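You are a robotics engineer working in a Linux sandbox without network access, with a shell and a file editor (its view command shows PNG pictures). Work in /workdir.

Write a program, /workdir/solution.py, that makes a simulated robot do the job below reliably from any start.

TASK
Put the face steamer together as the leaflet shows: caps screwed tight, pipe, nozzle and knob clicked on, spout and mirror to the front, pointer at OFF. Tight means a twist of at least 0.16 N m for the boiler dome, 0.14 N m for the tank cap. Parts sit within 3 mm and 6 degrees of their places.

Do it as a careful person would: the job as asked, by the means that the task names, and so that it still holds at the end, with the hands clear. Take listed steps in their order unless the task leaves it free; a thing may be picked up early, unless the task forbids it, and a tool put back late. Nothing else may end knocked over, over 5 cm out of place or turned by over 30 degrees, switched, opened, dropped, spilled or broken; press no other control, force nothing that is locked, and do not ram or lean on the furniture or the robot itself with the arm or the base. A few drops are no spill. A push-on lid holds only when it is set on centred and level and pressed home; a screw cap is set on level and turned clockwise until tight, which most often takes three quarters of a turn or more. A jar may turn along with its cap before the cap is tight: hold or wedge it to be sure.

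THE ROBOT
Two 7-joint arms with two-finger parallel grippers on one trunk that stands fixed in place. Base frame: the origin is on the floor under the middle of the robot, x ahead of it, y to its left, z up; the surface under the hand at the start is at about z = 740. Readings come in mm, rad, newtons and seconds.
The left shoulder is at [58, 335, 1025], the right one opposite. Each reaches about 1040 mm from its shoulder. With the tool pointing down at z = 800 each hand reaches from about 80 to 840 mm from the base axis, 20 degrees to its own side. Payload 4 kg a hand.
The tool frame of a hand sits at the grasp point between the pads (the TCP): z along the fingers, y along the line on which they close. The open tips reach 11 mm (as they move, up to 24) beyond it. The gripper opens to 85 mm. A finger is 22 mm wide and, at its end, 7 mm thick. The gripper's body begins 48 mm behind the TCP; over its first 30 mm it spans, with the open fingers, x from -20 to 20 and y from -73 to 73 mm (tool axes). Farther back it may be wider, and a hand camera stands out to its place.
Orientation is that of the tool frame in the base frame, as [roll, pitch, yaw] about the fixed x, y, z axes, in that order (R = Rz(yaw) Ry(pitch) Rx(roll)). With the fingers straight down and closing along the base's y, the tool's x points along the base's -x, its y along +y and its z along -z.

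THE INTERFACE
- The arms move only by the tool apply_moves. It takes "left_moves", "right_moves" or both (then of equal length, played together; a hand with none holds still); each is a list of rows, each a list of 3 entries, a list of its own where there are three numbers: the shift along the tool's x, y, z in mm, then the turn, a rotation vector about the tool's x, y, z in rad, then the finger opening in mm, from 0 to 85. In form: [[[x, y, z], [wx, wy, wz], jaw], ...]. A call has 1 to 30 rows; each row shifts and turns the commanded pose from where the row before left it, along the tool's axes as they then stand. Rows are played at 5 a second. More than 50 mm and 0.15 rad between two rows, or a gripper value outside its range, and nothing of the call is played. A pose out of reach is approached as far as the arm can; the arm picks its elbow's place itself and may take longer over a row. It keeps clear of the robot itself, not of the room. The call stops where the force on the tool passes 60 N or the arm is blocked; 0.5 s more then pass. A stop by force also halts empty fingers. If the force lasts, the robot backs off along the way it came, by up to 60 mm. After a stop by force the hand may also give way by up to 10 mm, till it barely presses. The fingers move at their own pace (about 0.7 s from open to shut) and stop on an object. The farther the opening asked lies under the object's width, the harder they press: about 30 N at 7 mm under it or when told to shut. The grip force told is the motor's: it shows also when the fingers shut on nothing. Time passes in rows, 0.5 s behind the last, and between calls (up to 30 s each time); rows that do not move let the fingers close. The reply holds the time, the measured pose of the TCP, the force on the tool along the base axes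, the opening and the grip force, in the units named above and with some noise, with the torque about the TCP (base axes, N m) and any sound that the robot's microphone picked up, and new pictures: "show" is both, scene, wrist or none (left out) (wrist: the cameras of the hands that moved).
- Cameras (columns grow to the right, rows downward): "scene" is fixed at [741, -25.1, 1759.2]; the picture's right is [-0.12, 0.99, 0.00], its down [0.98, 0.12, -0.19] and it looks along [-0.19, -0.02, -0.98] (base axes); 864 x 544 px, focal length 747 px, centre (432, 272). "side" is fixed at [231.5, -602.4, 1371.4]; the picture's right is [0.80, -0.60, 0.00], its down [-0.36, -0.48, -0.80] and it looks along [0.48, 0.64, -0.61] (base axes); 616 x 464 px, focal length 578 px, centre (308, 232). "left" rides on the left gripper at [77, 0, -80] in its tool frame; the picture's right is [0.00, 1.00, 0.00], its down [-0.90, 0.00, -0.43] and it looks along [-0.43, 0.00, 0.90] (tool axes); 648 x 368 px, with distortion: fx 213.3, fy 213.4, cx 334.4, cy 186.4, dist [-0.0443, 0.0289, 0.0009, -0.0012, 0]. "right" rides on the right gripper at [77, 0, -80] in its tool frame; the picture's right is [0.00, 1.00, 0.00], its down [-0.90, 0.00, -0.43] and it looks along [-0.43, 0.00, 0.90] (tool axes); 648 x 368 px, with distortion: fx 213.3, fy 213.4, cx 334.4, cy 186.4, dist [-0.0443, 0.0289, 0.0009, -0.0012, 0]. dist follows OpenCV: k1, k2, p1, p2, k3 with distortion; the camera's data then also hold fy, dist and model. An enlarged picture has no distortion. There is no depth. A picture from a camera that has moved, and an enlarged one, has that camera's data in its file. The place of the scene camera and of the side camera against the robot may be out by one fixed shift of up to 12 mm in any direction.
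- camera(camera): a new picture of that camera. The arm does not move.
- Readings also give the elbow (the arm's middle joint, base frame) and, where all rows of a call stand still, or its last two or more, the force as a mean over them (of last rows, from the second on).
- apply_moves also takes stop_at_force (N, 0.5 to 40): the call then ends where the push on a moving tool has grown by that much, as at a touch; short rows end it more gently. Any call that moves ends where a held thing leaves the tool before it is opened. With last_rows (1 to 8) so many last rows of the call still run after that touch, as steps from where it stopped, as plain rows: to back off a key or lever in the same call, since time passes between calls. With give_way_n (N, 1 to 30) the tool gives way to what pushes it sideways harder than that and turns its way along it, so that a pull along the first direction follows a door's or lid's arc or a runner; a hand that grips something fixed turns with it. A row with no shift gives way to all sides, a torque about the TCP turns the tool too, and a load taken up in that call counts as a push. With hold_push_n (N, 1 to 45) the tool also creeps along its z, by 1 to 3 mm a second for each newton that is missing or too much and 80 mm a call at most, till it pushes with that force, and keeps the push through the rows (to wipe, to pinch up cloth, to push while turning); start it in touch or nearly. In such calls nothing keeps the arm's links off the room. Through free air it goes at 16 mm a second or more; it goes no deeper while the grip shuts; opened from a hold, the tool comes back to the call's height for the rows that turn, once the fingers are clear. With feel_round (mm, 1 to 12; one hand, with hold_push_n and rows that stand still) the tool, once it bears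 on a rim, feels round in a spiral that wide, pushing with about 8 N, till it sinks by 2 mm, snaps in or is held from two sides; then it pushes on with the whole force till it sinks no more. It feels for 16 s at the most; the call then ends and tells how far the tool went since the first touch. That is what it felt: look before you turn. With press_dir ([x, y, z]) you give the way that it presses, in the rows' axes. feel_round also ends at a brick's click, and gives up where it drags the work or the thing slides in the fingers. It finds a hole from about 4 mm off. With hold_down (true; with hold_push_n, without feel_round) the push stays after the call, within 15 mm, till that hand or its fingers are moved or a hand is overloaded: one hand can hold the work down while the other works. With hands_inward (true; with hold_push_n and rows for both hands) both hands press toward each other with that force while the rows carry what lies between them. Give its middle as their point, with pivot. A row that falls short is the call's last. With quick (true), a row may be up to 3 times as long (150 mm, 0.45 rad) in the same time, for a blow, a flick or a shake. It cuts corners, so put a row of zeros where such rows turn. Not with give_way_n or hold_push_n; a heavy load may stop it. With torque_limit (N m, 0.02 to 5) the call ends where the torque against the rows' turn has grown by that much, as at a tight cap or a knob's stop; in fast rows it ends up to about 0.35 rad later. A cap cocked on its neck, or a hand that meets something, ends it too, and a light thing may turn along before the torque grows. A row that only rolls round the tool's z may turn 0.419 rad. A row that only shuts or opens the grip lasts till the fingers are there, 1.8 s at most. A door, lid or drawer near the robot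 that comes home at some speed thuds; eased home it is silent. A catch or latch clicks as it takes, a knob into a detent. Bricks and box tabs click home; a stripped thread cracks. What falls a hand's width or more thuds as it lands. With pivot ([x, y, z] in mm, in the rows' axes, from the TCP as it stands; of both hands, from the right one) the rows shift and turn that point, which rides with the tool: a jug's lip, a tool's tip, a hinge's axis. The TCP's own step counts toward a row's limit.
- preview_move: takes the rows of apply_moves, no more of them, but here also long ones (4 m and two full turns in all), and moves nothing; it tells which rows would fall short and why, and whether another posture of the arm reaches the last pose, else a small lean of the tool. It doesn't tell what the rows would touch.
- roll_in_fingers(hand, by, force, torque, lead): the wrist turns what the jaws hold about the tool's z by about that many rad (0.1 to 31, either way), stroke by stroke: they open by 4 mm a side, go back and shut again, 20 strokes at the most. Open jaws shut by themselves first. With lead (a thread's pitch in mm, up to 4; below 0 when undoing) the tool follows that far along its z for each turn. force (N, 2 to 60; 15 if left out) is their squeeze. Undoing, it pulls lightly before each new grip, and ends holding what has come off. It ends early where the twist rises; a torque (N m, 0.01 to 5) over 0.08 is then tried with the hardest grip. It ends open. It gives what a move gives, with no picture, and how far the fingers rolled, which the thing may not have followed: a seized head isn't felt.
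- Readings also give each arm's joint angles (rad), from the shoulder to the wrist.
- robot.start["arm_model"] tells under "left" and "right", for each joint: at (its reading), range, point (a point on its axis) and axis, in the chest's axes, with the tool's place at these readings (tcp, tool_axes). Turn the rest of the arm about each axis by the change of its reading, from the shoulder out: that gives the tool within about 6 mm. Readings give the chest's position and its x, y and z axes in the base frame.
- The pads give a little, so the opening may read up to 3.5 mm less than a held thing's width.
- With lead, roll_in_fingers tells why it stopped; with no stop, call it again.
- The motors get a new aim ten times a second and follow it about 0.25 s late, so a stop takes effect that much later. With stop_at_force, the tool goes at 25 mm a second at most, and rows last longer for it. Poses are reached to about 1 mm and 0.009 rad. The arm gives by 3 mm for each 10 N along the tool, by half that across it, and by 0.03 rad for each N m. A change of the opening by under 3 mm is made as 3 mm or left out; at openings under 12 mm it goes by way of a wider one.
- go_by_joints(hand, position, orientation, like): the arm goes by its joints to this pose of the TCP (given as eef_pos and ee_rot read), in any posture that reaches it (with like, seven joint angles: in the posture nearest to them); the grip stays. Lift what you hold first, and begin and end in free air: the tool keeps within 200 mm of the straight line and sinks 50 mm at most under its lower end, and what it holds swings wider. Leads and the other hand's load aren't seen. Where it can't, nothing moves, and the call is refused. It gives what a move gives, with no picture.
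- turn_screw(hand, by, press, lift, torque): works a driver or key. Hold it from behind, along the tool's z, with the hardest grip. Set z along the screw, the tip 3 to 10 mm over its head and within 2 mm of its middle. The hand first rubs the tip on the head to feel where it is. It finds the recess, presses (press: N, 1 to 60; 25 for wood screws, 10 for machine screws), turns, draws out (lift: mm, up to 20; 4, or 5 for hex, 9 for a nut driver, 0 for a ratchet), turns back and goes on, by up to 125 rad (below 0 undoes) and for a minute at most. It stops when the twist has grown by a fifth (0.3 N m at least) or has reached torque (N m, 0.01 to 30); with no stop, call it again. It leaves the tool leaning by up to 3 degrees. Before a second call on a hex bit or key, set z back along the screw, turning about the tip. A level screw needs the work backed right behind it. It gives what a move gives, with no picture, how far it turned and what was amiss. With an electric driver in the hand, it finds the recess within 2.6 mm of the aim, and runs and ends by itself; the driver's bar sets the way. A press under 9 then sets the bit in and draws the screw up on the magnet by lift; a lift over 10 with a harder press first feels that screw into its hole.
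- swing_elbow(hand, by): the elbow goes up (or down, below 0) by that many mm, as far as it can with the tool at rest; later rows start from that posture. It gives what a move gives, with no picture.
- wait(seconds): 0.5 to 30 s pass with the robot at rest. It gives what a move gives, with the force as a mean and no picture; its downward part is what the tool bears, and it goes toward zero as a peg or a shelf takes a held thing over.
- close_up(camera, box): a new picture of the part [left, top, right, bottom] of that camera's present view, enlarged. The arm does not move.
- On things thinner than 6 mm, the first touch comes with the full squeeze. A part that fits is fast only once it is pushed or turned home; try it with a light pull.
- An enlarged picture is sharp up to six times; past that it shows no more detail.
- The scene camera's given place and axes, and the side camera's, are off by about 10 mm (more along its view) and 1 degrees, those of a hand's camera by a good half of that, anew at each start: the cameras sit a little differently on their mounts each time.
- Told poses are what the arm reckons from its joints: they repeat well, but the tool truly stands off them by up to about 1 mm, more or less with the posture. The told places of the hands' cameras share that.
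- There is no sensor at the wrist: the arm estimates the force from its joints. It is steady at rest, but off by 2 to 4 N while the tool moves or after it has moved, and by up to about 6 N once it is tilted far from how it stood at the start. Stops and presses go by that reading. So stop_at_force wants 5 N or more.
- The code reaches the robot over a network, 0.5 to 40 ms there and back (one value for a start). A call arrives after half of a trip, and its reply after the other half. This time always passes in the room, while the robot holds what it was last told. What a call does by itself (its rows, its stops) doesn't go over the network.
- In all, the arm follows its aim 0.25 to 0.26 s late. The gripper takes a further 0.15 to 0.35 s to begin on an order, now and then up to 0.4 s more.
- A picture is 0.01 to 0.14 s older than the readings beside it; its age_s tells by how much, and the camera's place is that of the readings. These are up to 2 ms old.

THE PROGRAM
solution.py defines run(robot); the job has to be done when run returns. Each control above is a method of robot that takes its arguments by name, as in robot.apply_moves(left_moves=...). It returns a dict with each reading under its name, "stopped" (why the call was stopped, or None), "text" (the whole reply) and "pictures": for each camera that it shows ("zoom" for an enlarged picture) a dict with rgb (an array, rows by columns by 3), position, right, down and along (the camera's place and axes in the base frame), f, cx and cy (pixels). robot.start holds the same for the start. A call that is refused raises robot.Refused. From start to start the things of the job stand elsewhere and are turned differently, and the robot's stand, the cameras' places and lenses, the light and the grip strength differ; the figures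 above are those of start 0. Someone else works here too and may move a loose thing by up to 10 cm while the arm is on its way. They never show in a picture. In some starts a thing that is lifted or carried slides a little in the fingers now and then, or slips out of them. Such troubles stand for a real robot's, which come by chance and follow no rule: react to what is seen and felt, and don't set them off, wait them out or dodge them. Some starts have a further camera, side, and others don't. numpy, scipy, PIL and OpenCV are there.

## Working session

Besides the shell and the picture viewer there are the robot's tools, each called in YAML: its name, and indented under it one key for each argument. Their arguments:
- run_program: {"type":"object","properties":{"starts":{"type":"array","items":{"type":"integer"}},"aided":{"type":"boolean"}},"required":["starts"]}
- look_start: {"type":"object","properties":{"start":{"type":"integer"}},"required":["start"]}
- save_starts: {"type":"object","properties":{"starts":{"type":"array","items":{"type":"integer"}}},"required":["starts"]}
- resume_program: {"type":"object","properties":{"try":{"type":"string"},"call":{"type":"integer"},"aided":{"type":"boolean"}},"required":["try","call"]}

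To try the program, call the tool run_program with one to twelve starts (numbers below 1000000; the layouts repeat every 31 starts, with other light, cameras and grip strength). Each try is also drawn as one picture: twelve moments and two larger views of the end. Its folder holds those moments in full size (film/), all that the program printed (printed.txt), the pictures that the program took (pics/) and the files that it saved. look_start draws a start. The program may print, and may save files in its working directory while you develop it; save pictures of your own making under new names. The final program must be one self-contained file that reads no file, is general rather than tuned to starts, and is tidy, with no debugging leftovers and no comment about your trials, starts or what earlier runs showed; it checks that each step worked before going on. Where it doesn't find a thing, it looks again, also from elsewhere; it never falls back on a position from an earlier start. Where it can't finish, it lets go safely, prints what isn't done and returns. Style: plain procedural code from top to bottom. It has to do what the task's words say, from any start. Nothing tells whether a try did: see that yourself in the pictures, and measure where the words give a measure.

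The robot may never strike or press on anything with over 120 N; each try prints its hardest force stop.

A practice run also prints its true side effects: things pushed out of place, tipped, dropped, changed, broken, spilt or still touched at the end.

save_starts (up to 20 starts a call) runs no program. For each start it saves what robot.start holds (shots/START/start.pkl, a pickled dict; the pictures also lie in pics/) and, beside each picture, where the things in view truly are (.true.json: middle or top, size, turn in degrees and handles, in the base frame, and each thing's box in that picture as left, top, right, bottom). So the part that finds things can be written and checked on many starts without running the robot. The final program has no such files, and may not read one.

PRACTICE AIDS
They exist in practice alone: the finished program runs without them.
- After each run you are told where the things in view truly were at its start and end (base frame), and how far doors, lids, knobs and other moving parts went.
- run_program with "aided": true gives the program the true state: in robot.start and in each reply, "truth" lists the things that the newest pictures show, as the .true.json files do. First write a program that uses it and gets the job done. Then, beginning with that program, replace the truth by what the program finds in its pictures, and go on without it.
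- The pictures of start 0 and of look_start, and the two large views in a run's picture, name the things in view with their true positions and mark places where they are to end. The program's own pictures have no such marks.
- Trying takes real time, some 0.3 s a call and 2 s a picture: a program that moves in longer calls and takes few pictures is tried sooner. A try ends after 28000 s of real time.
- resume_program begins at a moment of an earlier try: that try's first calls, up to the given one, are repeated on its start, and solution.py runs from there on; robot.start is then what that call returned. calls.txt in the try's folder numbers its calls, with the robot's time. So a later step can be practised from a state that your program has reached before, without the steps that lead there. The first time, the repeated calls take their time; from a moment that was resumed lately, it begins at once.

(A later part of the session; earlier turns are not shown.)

View /workdir/dev/leaflet.png

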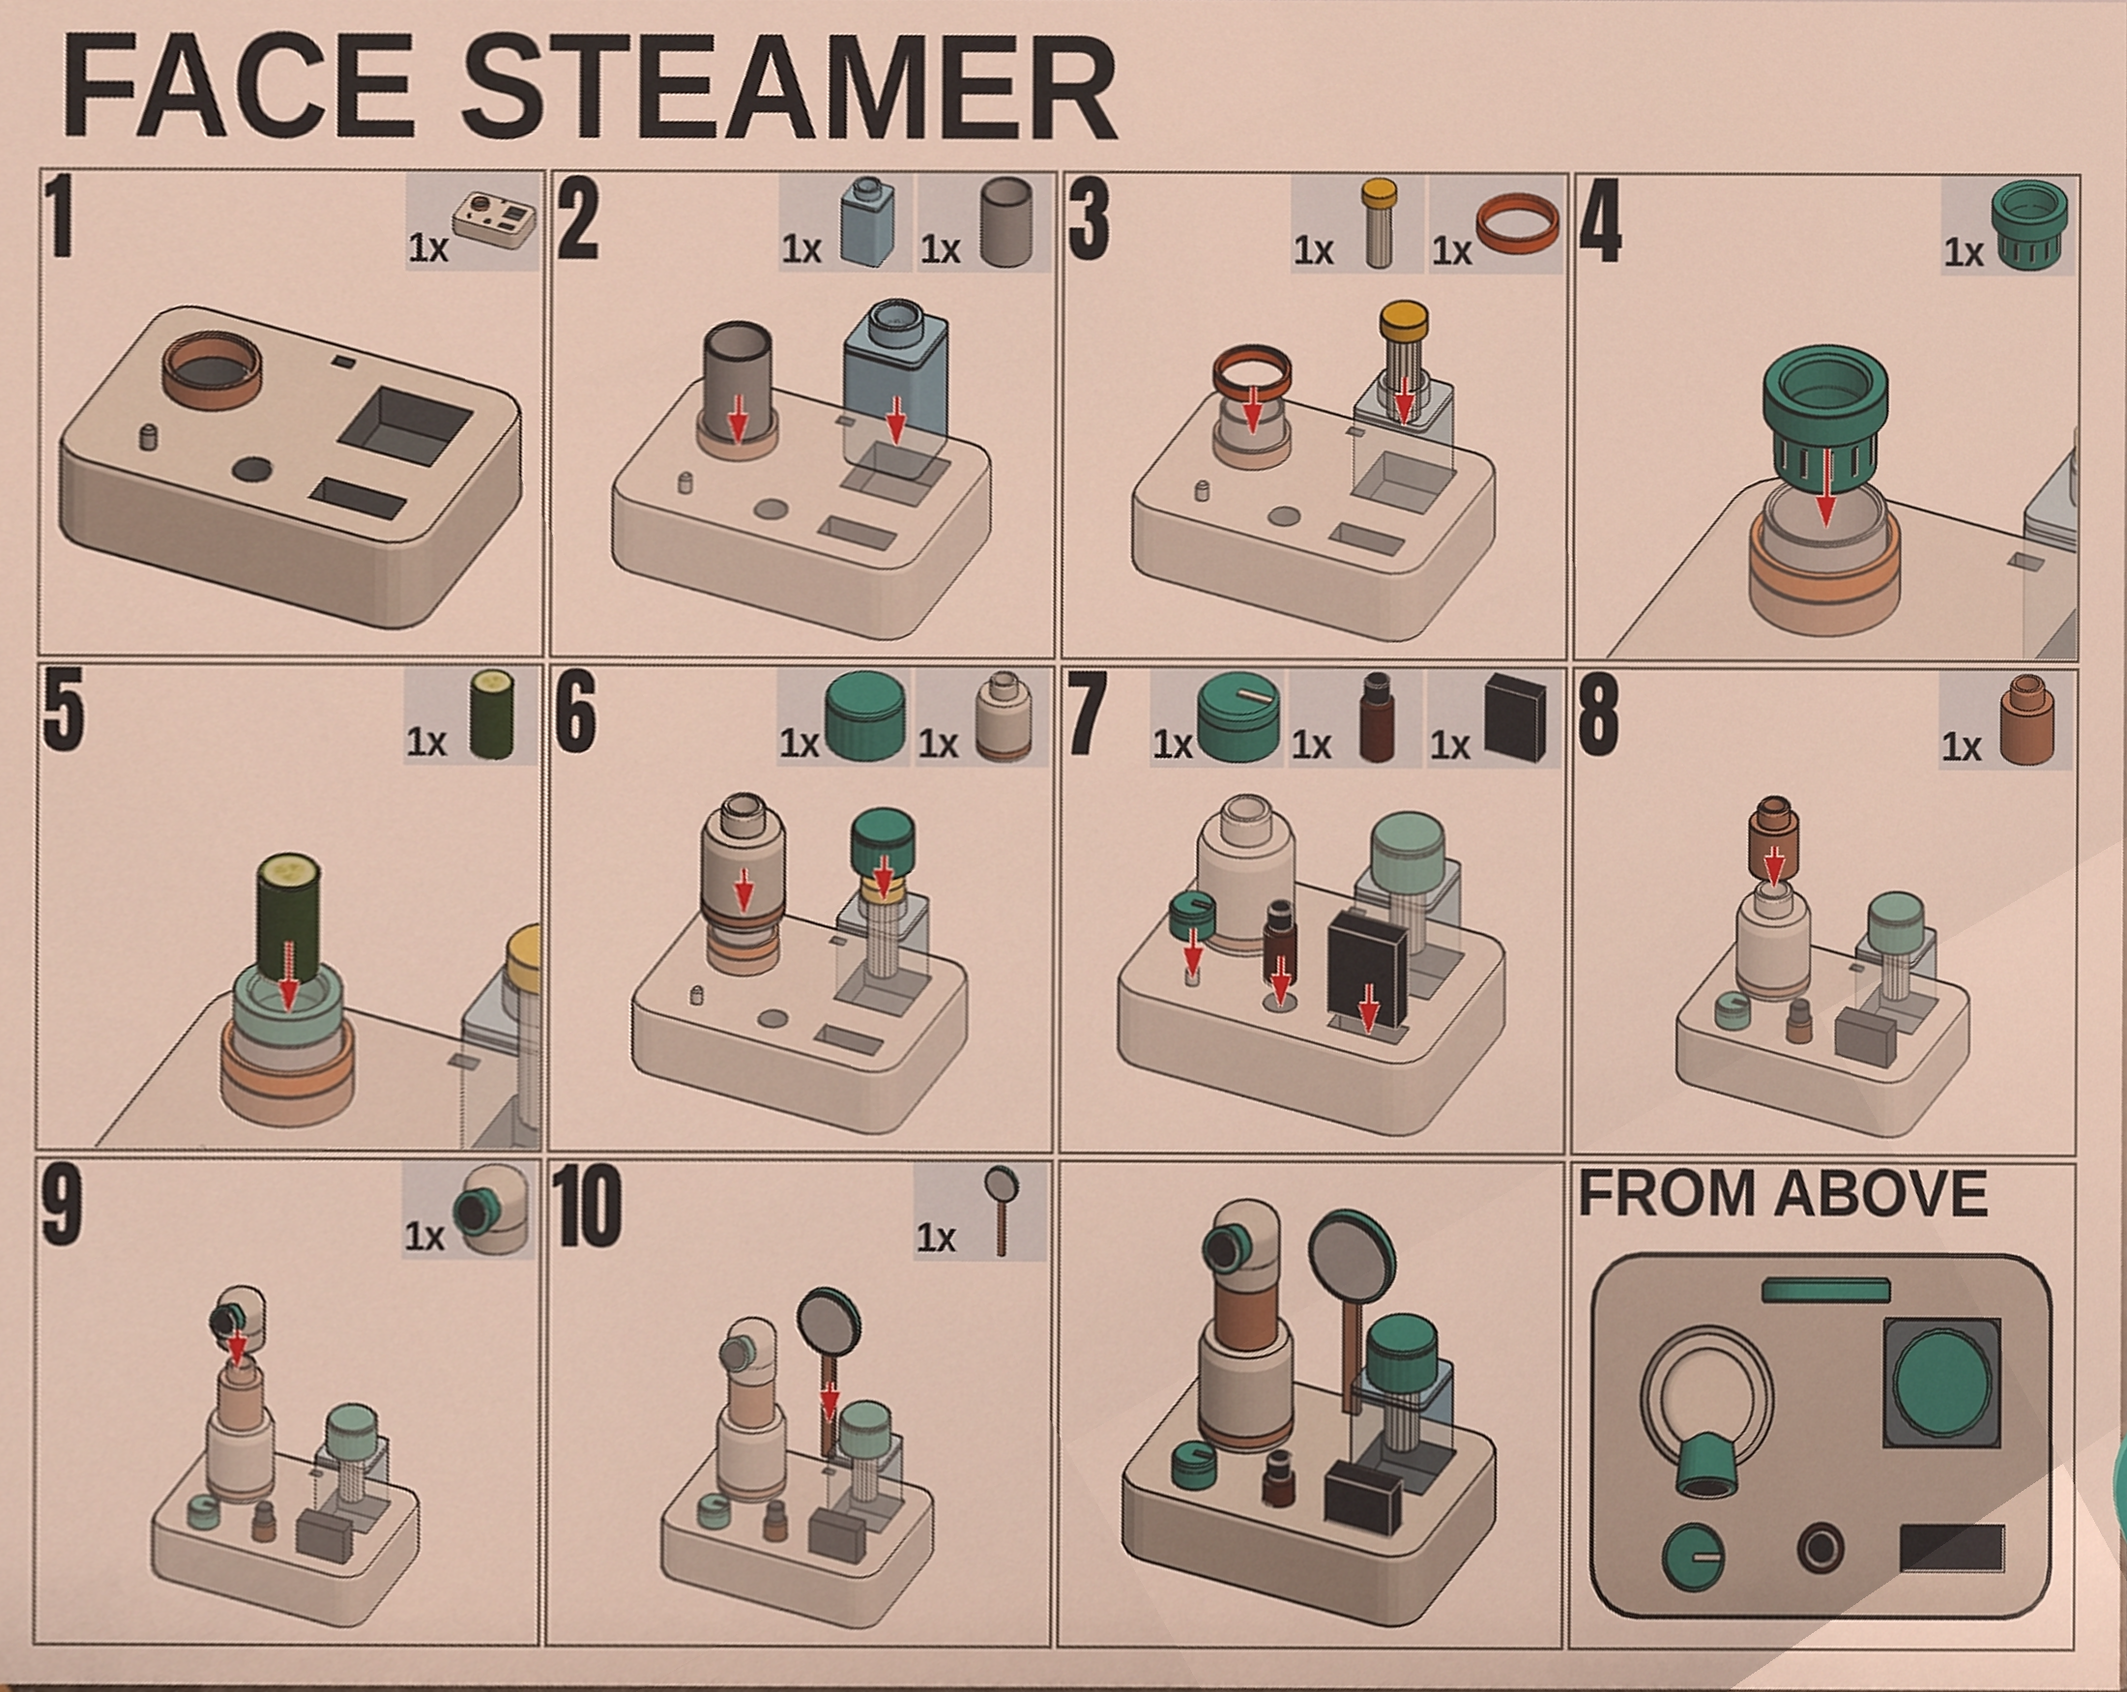

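```bash
cd /workdir; cat > dev/tile.py <<'E'
import sys, cv2, numpy as np
def tile(files,out,cols=2,w=None,label=True):
    ims=[cv2.imread(f) if isinstance(f,str) else f for f in files]
    if w: ims=[cv2.resize(i,(w,int(i.shape[0]*w/i.shape[1])),interpolation=cv2.INTER_AREA if w<i.shape[1] else cv2.INTER_CUBIC) for i in ims]
    H=max(i.shape[0] for i in ims); W=max(i.shape[1] for i in ims)
    rows=(len(ims)+cols-1)//cols
    o=np.zeros((rows*H,cols*W,3),np.uint8)
    for k,i in enumerate(ims):
        i=i.copy()
        if label and isinstance(files[k],str): cv2.putText(i,files[k].split('/')[-1][:-4],(3,14),0,0.5,(0,0,255),1)
        o[k//cols*H:k//cols*H+i.shape[0],k%cols*W:k%cols*W+i.shape[1]]=i
    cv2.imwrite(out,o)
if __name__=='__main__':
    tile(sys.argv[4:],sys.argv[1],int(sys.argv[2]),int(sys.argv[3]))
E
R=runs/004_start0/pics; python3 dev/tile.py dev/t1.png 2 0 $R/020_zoom.png $R/021_zoom.png $R/022_zoom.png $R/023_zoom.png $R/024_zoom.png;  python3 dev/tile.py dev/t2.png 2 0 $R/025_zoom.png $R/026_zoom.png $R/016_zoom.png $R/017_zoom.png $R/018_zoom.png $R/019_zoom.png
```

```text
(no output)
```

View /workdir/dev/t1.png

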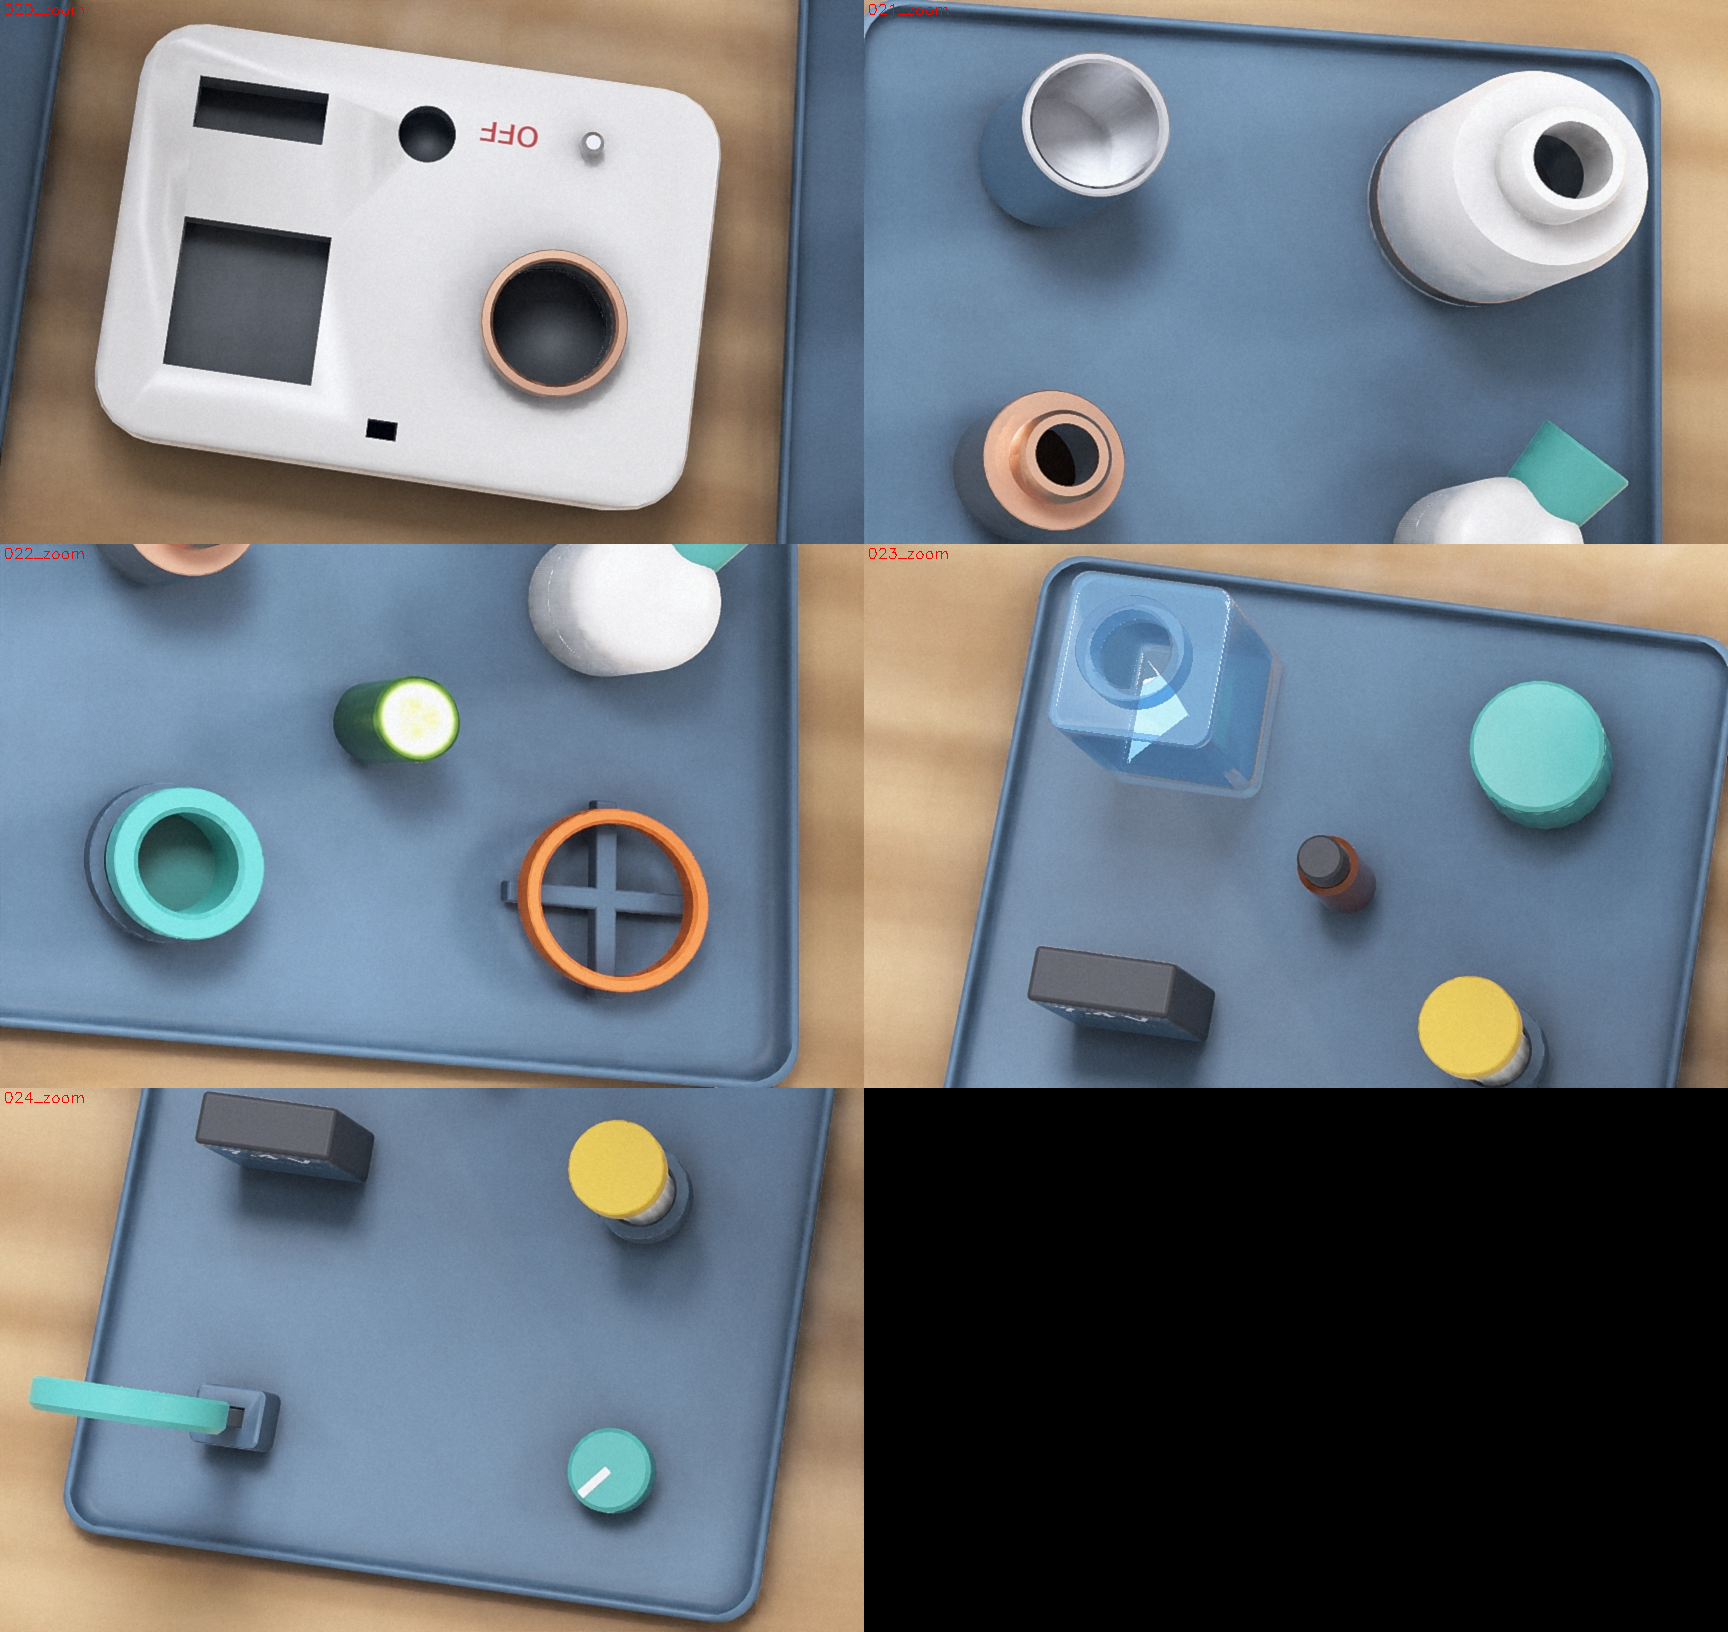

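View /workdir/dev/t2.png

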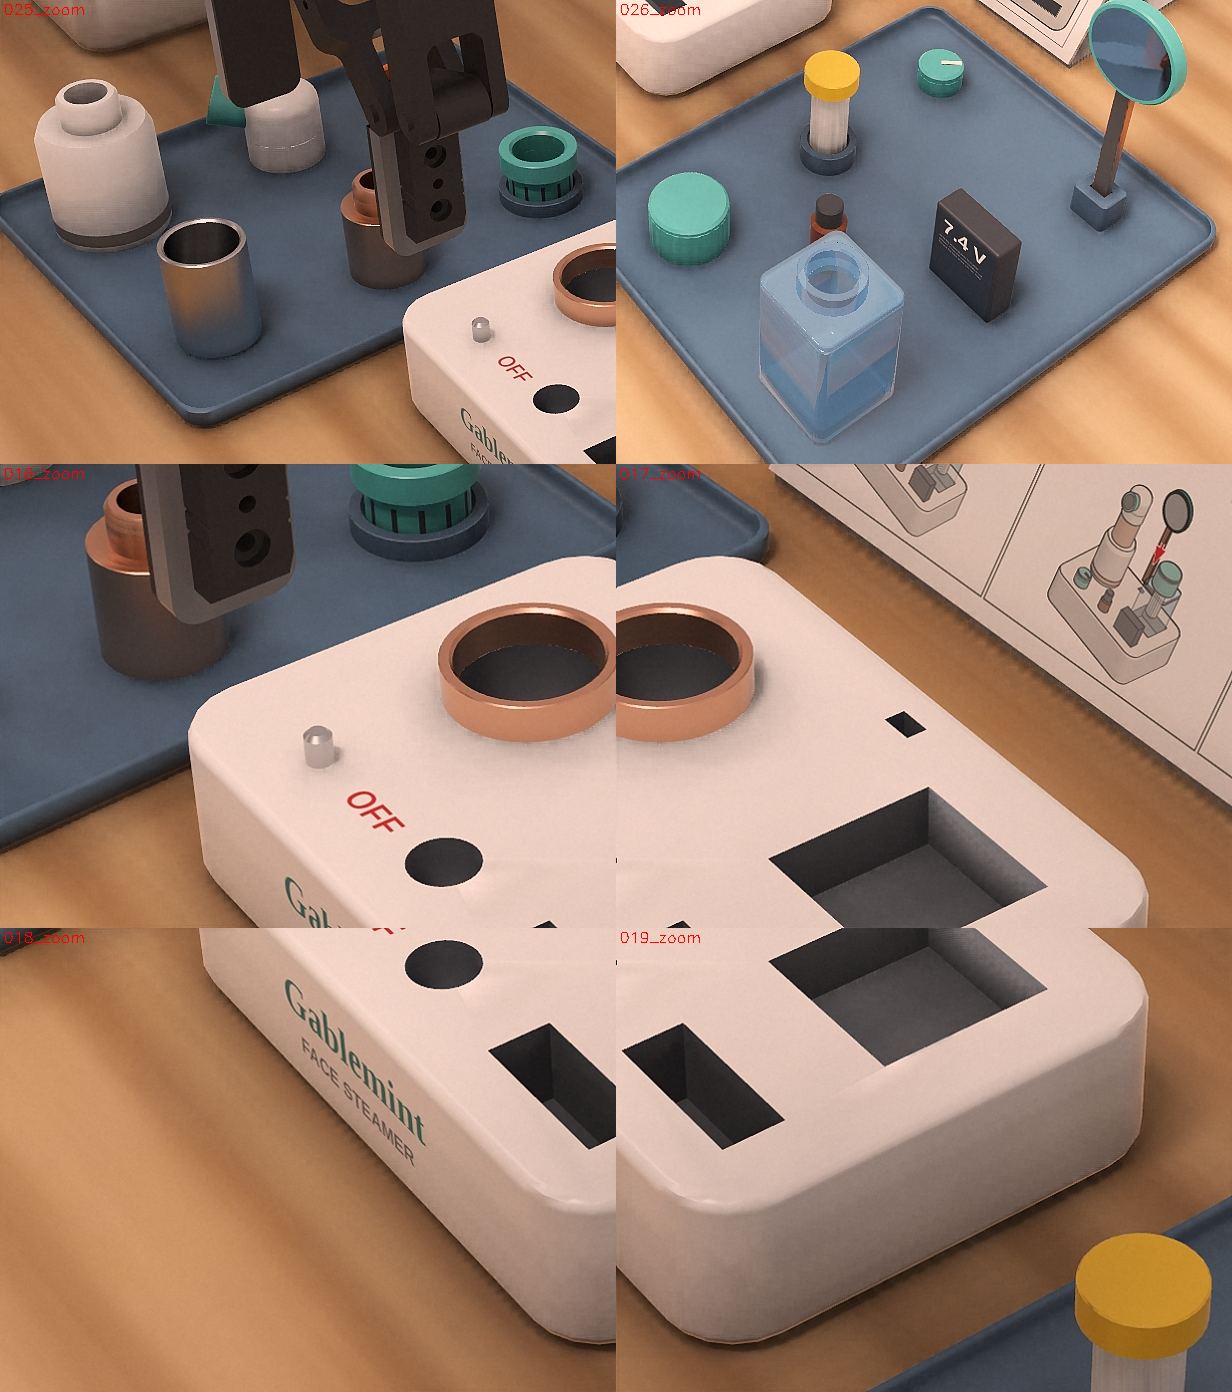

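```bash
cd /workdir; python3 - <<'E'
import sys; sys.path.insert(0,'dev')
from tile import tile
import cv2
def ld(i):
    im=cv2.imread(f'shots/{i}/pics/000_scene.png'); cv2.putText(im,str(i),(5,30),0,1,(0,0,255),2); return im
tile([ld(i) for i in range(0,10)],'dev/t1.png',3,640)
tile([ld(i) for i in range(10,20)],'dev/t2.png',3,640)
import json,pickle,numpy as np
for i in range(20):
    d=json.load(open(f'shots/{i}/pics/000_scene.true.json'))
    s=pickle.load(open(f'shots/{i}/start.pkl','rb'))
    h=[t for t in d['things'] if 'housing' in t['name']][0]
    sc=s['pictures']['scene']
    print(i,h['centre'],h['yaw'],list(s['pictures']),sc['position'],sc['f'],sc['rgb'].shape,s['left_eef_pos'],s['right_eef_pos'],s['chest position'], s['pictures']['left']['f'], [t['name'] for t in d['things'][15:]], len(d['things']))
E
```

```text
0 [642.0, 15.0, 772.0] -91.0 ['scene', 'right', 'left', 'side'] [ 741.   -25.1 1759.2] 747.3 (544, 864, 3) [481.8, 251.1, 1032.1] [433.9, -152.3, 1074.7] [-0.1, -0.0, 1024.6] 213.3 ['blue boiler tray'] 16
1 [644.0, 99.0, 772.0] -103.0 ['scene', 'right', 'left', 'side'] [ 784.9  306.8 1727. ] 564.5 (544, 864, 3) [503.2, 306.7, 1019.3] [529.7, -122.7, 1017.5] [-0.0, -0.1, 1024.7] 213.3 ['blue tank tray'] 16
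2 [593.0, 50.0, 772.0] -92.0 ['scene', 'right', 'left', 'side'] [ 374.   138.6 1746.4] 662.9 (544, 864, 3) [399.1, 227.6, 1106.6] [516.7, -167.7, 1028.5] [0.0, 0.0, 1024.8] 213.3 ['blue tank tray'] 16
3 [680.0, 0.0, 772.0] -76.0 ['scene', 'right', 'left', 'side'] [ 785.2  -69.6 1778.3] 747.3 (544, 864, 3) [434.9, 149.3, 1072.1] [478.1, -258.2, 1070.1] [0.0, -0.1, 1024.8] 213.3 ['blue tank tray'] 16
4 [645.0, -48.0, 772.0] -81.0 ['scene', 'right', 'left', 'side'] [ 338.5  324.5 1860.5] 589.2 (544, 864, 3) [331.1, 549.8, 1050.8] [405.7, -217.8, 1106.1] [-0.1, -0.2, 1024.8] 213.3 [] 15
5 [647.0, 48.0, 772.0] -81.0 ['scene', 'right', 'left', 'side'] [ 433.4   44.6 1769.9] 663.4 (544, 864, 3) [494.0, 226.6, 1049.0] [499.7, -212.7, 1033.1] [-0.0, -0.2, 1024.7] 213.3 ['blue tank tray'] 16
6 [590.0, -12.0, 772.0] -90.0 ['scene', 'right', 'left', 'side'] [ 593.4  -95.2 1773.7] 628.7 (544, 864, 3) [488.3, 237.7, 1068.1] [418.6, -190.2, 1091.3] [-0.1, -0.3, 1024.8] 213.3 ['blue boiler tray'] 16
7 [663.0, 1.0, 772.0] -102.0 ['scene', 'right', 'left', 'side'] [ 4.4120e+02 -7.0000e-01  1.7802e+03] 747.3 (544, 864, 3) [484.6, 245.2, 1046.0] [482.6, -250.5, 1049.4] [-0.0, -0.1, 1024.8] 213.3 ['blue tank tray'] 16
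8 [673.0, 54.0, 772.0] -95.0 ['scene', 'right', 'left', 'side'] [ 391.4   27.9 1749.9] 747.3 (544, 864, 3) [420.1, 188.6, 1117.3] [431.1, -160.4, 1111.1] [-0.1, -0.1, 1024.7] 213.3 ['blue tank tray'] 16
9 [641.0, -6.0, 772.0] -83.0 ['scene', 'right', 'left', 'side'] [ 416.7 -117.5 1752. ] 747.3 (544, 864, 3) [500.6, 211.4, 1043.8] [407.4, -214.0, 1084.5] [-0.1, -0.1, 1025.0] 213.3 ['blue boiler tray'] 16
10 [646.0, 48.0, 772.0] -100.0 ['scene', 'right', 'left', 'side'] [ 665.5   17.9 1800.2] 672.2 (544, 864, 3) [423.0, 178.8, 1065.3] [448.4, -101.7, 1107.6] [-0.0, 0.1, 1024.7] 213.3 ['blue boiler tray'] 16
11 [693.0, 13.0, 772.0] -90.0 ['scene', 'right', 'left', 'side'] [ 773.5   11.1 1765.7] 620.7 (544, 864, 3) [508.2, 192.1, 1040.6] [491.9, -231.2, 1051.9] [0.1, -0.1, 1024.7] 213.3 ['blue boiler tray'] 16
12 [642.0, -53.0, 772.0] -99.0 ['scene', 'right', 'left', 'side'] [ 824.6 -178.4 1740.7] 747.3 (544, 864, 3) [443.3, 122.6, 1098.8] [404.1, -218.2, 1104.9] [-0.0, -0.1, 1024.8] 213.3 ['blue boiler tray'] 16
13 [640.0, 5.0, 772.0] -92.0 ['scene', 'right', 'left', 'side'] [ 394.3   -5.5 1748.8] 747.3 (544, 864, 3) [487.5, 239.9, 1040.2] [496.5, -220.8, 1021.9] [-0.1, -0.1, 1024.8] 213.3 ['blue tank tray'] 16
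14 [658.0, 17.0, 772.0] -89.0 ['scene', 'right', 'left', 'side'] [ 351.9   36.  1744.1] 747.3 (544, 864, 3) [479.4, 256.4, 1065.6] [404.7, -219.6, 1089.4] [-0.1, -0.1, 1024.8] 213.3 ['blue boiler tray'] 16
15 [690.0, -52.0, 772.0] -92.0 ['scene', 'right', 'left', 'side'] [ 450.4 -181.2 1740.5] 728.3 (544, 864, 3) [509.7, 187.5, 1036.3] [460.3, -289.1, 1100.6] [0.0, 0.1, 1024.6] 213.3 ['blue boiler tray'] 16
16 [647.0, -60.0, 772.0] -88.0 ['scene', 'right', 'left', 'side'] [ 376.3   80.3 1904.2] 666.0 (544, 864, 3) [431.7, 624.8, 1031.9] [401.3, -225.6, 1124.2] [0.1, 0.1, 1025.0] 213.3 ['green t-shirt'] 16
17 [663.0, 4.0, 772.0] -95.0 ['scene', 'right', 'left', 'side'] [ 434.   -61.8 1754.3] 747.3 (544, 864, 3) [515.5, 172.8, 1042.5] [426.3, -171.4, 1112.5] [0.0, -0.0, 1024.6] 213.3 ['blue boiler tray'] 16
18 [603.0, -50.0, 772.0] -99.0 ['scene', 'right', 'left', 'side'] [ 612.6  231.9 1731.9] 478.9 (544, 864, 3) [432.7, 156.1, 1097.8] [461.5, -287.8, 1030.4] [-0.1, 0.0, 1024.8] 213.3 ['blue tank tray'] 16
19 [613.0, -54.0, 772.0] -78.0 ['scene', 'right', 'left', 'side'] [ 510.4  -59.7 1769.6] 508.2 (544, 864, 3) [428.2, 167.7, 1060.1] [410.3, -207.1, 1090.8] [0.1, -0.0, 1024.6] 213.3 ['blue boiler tray'] 16
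```

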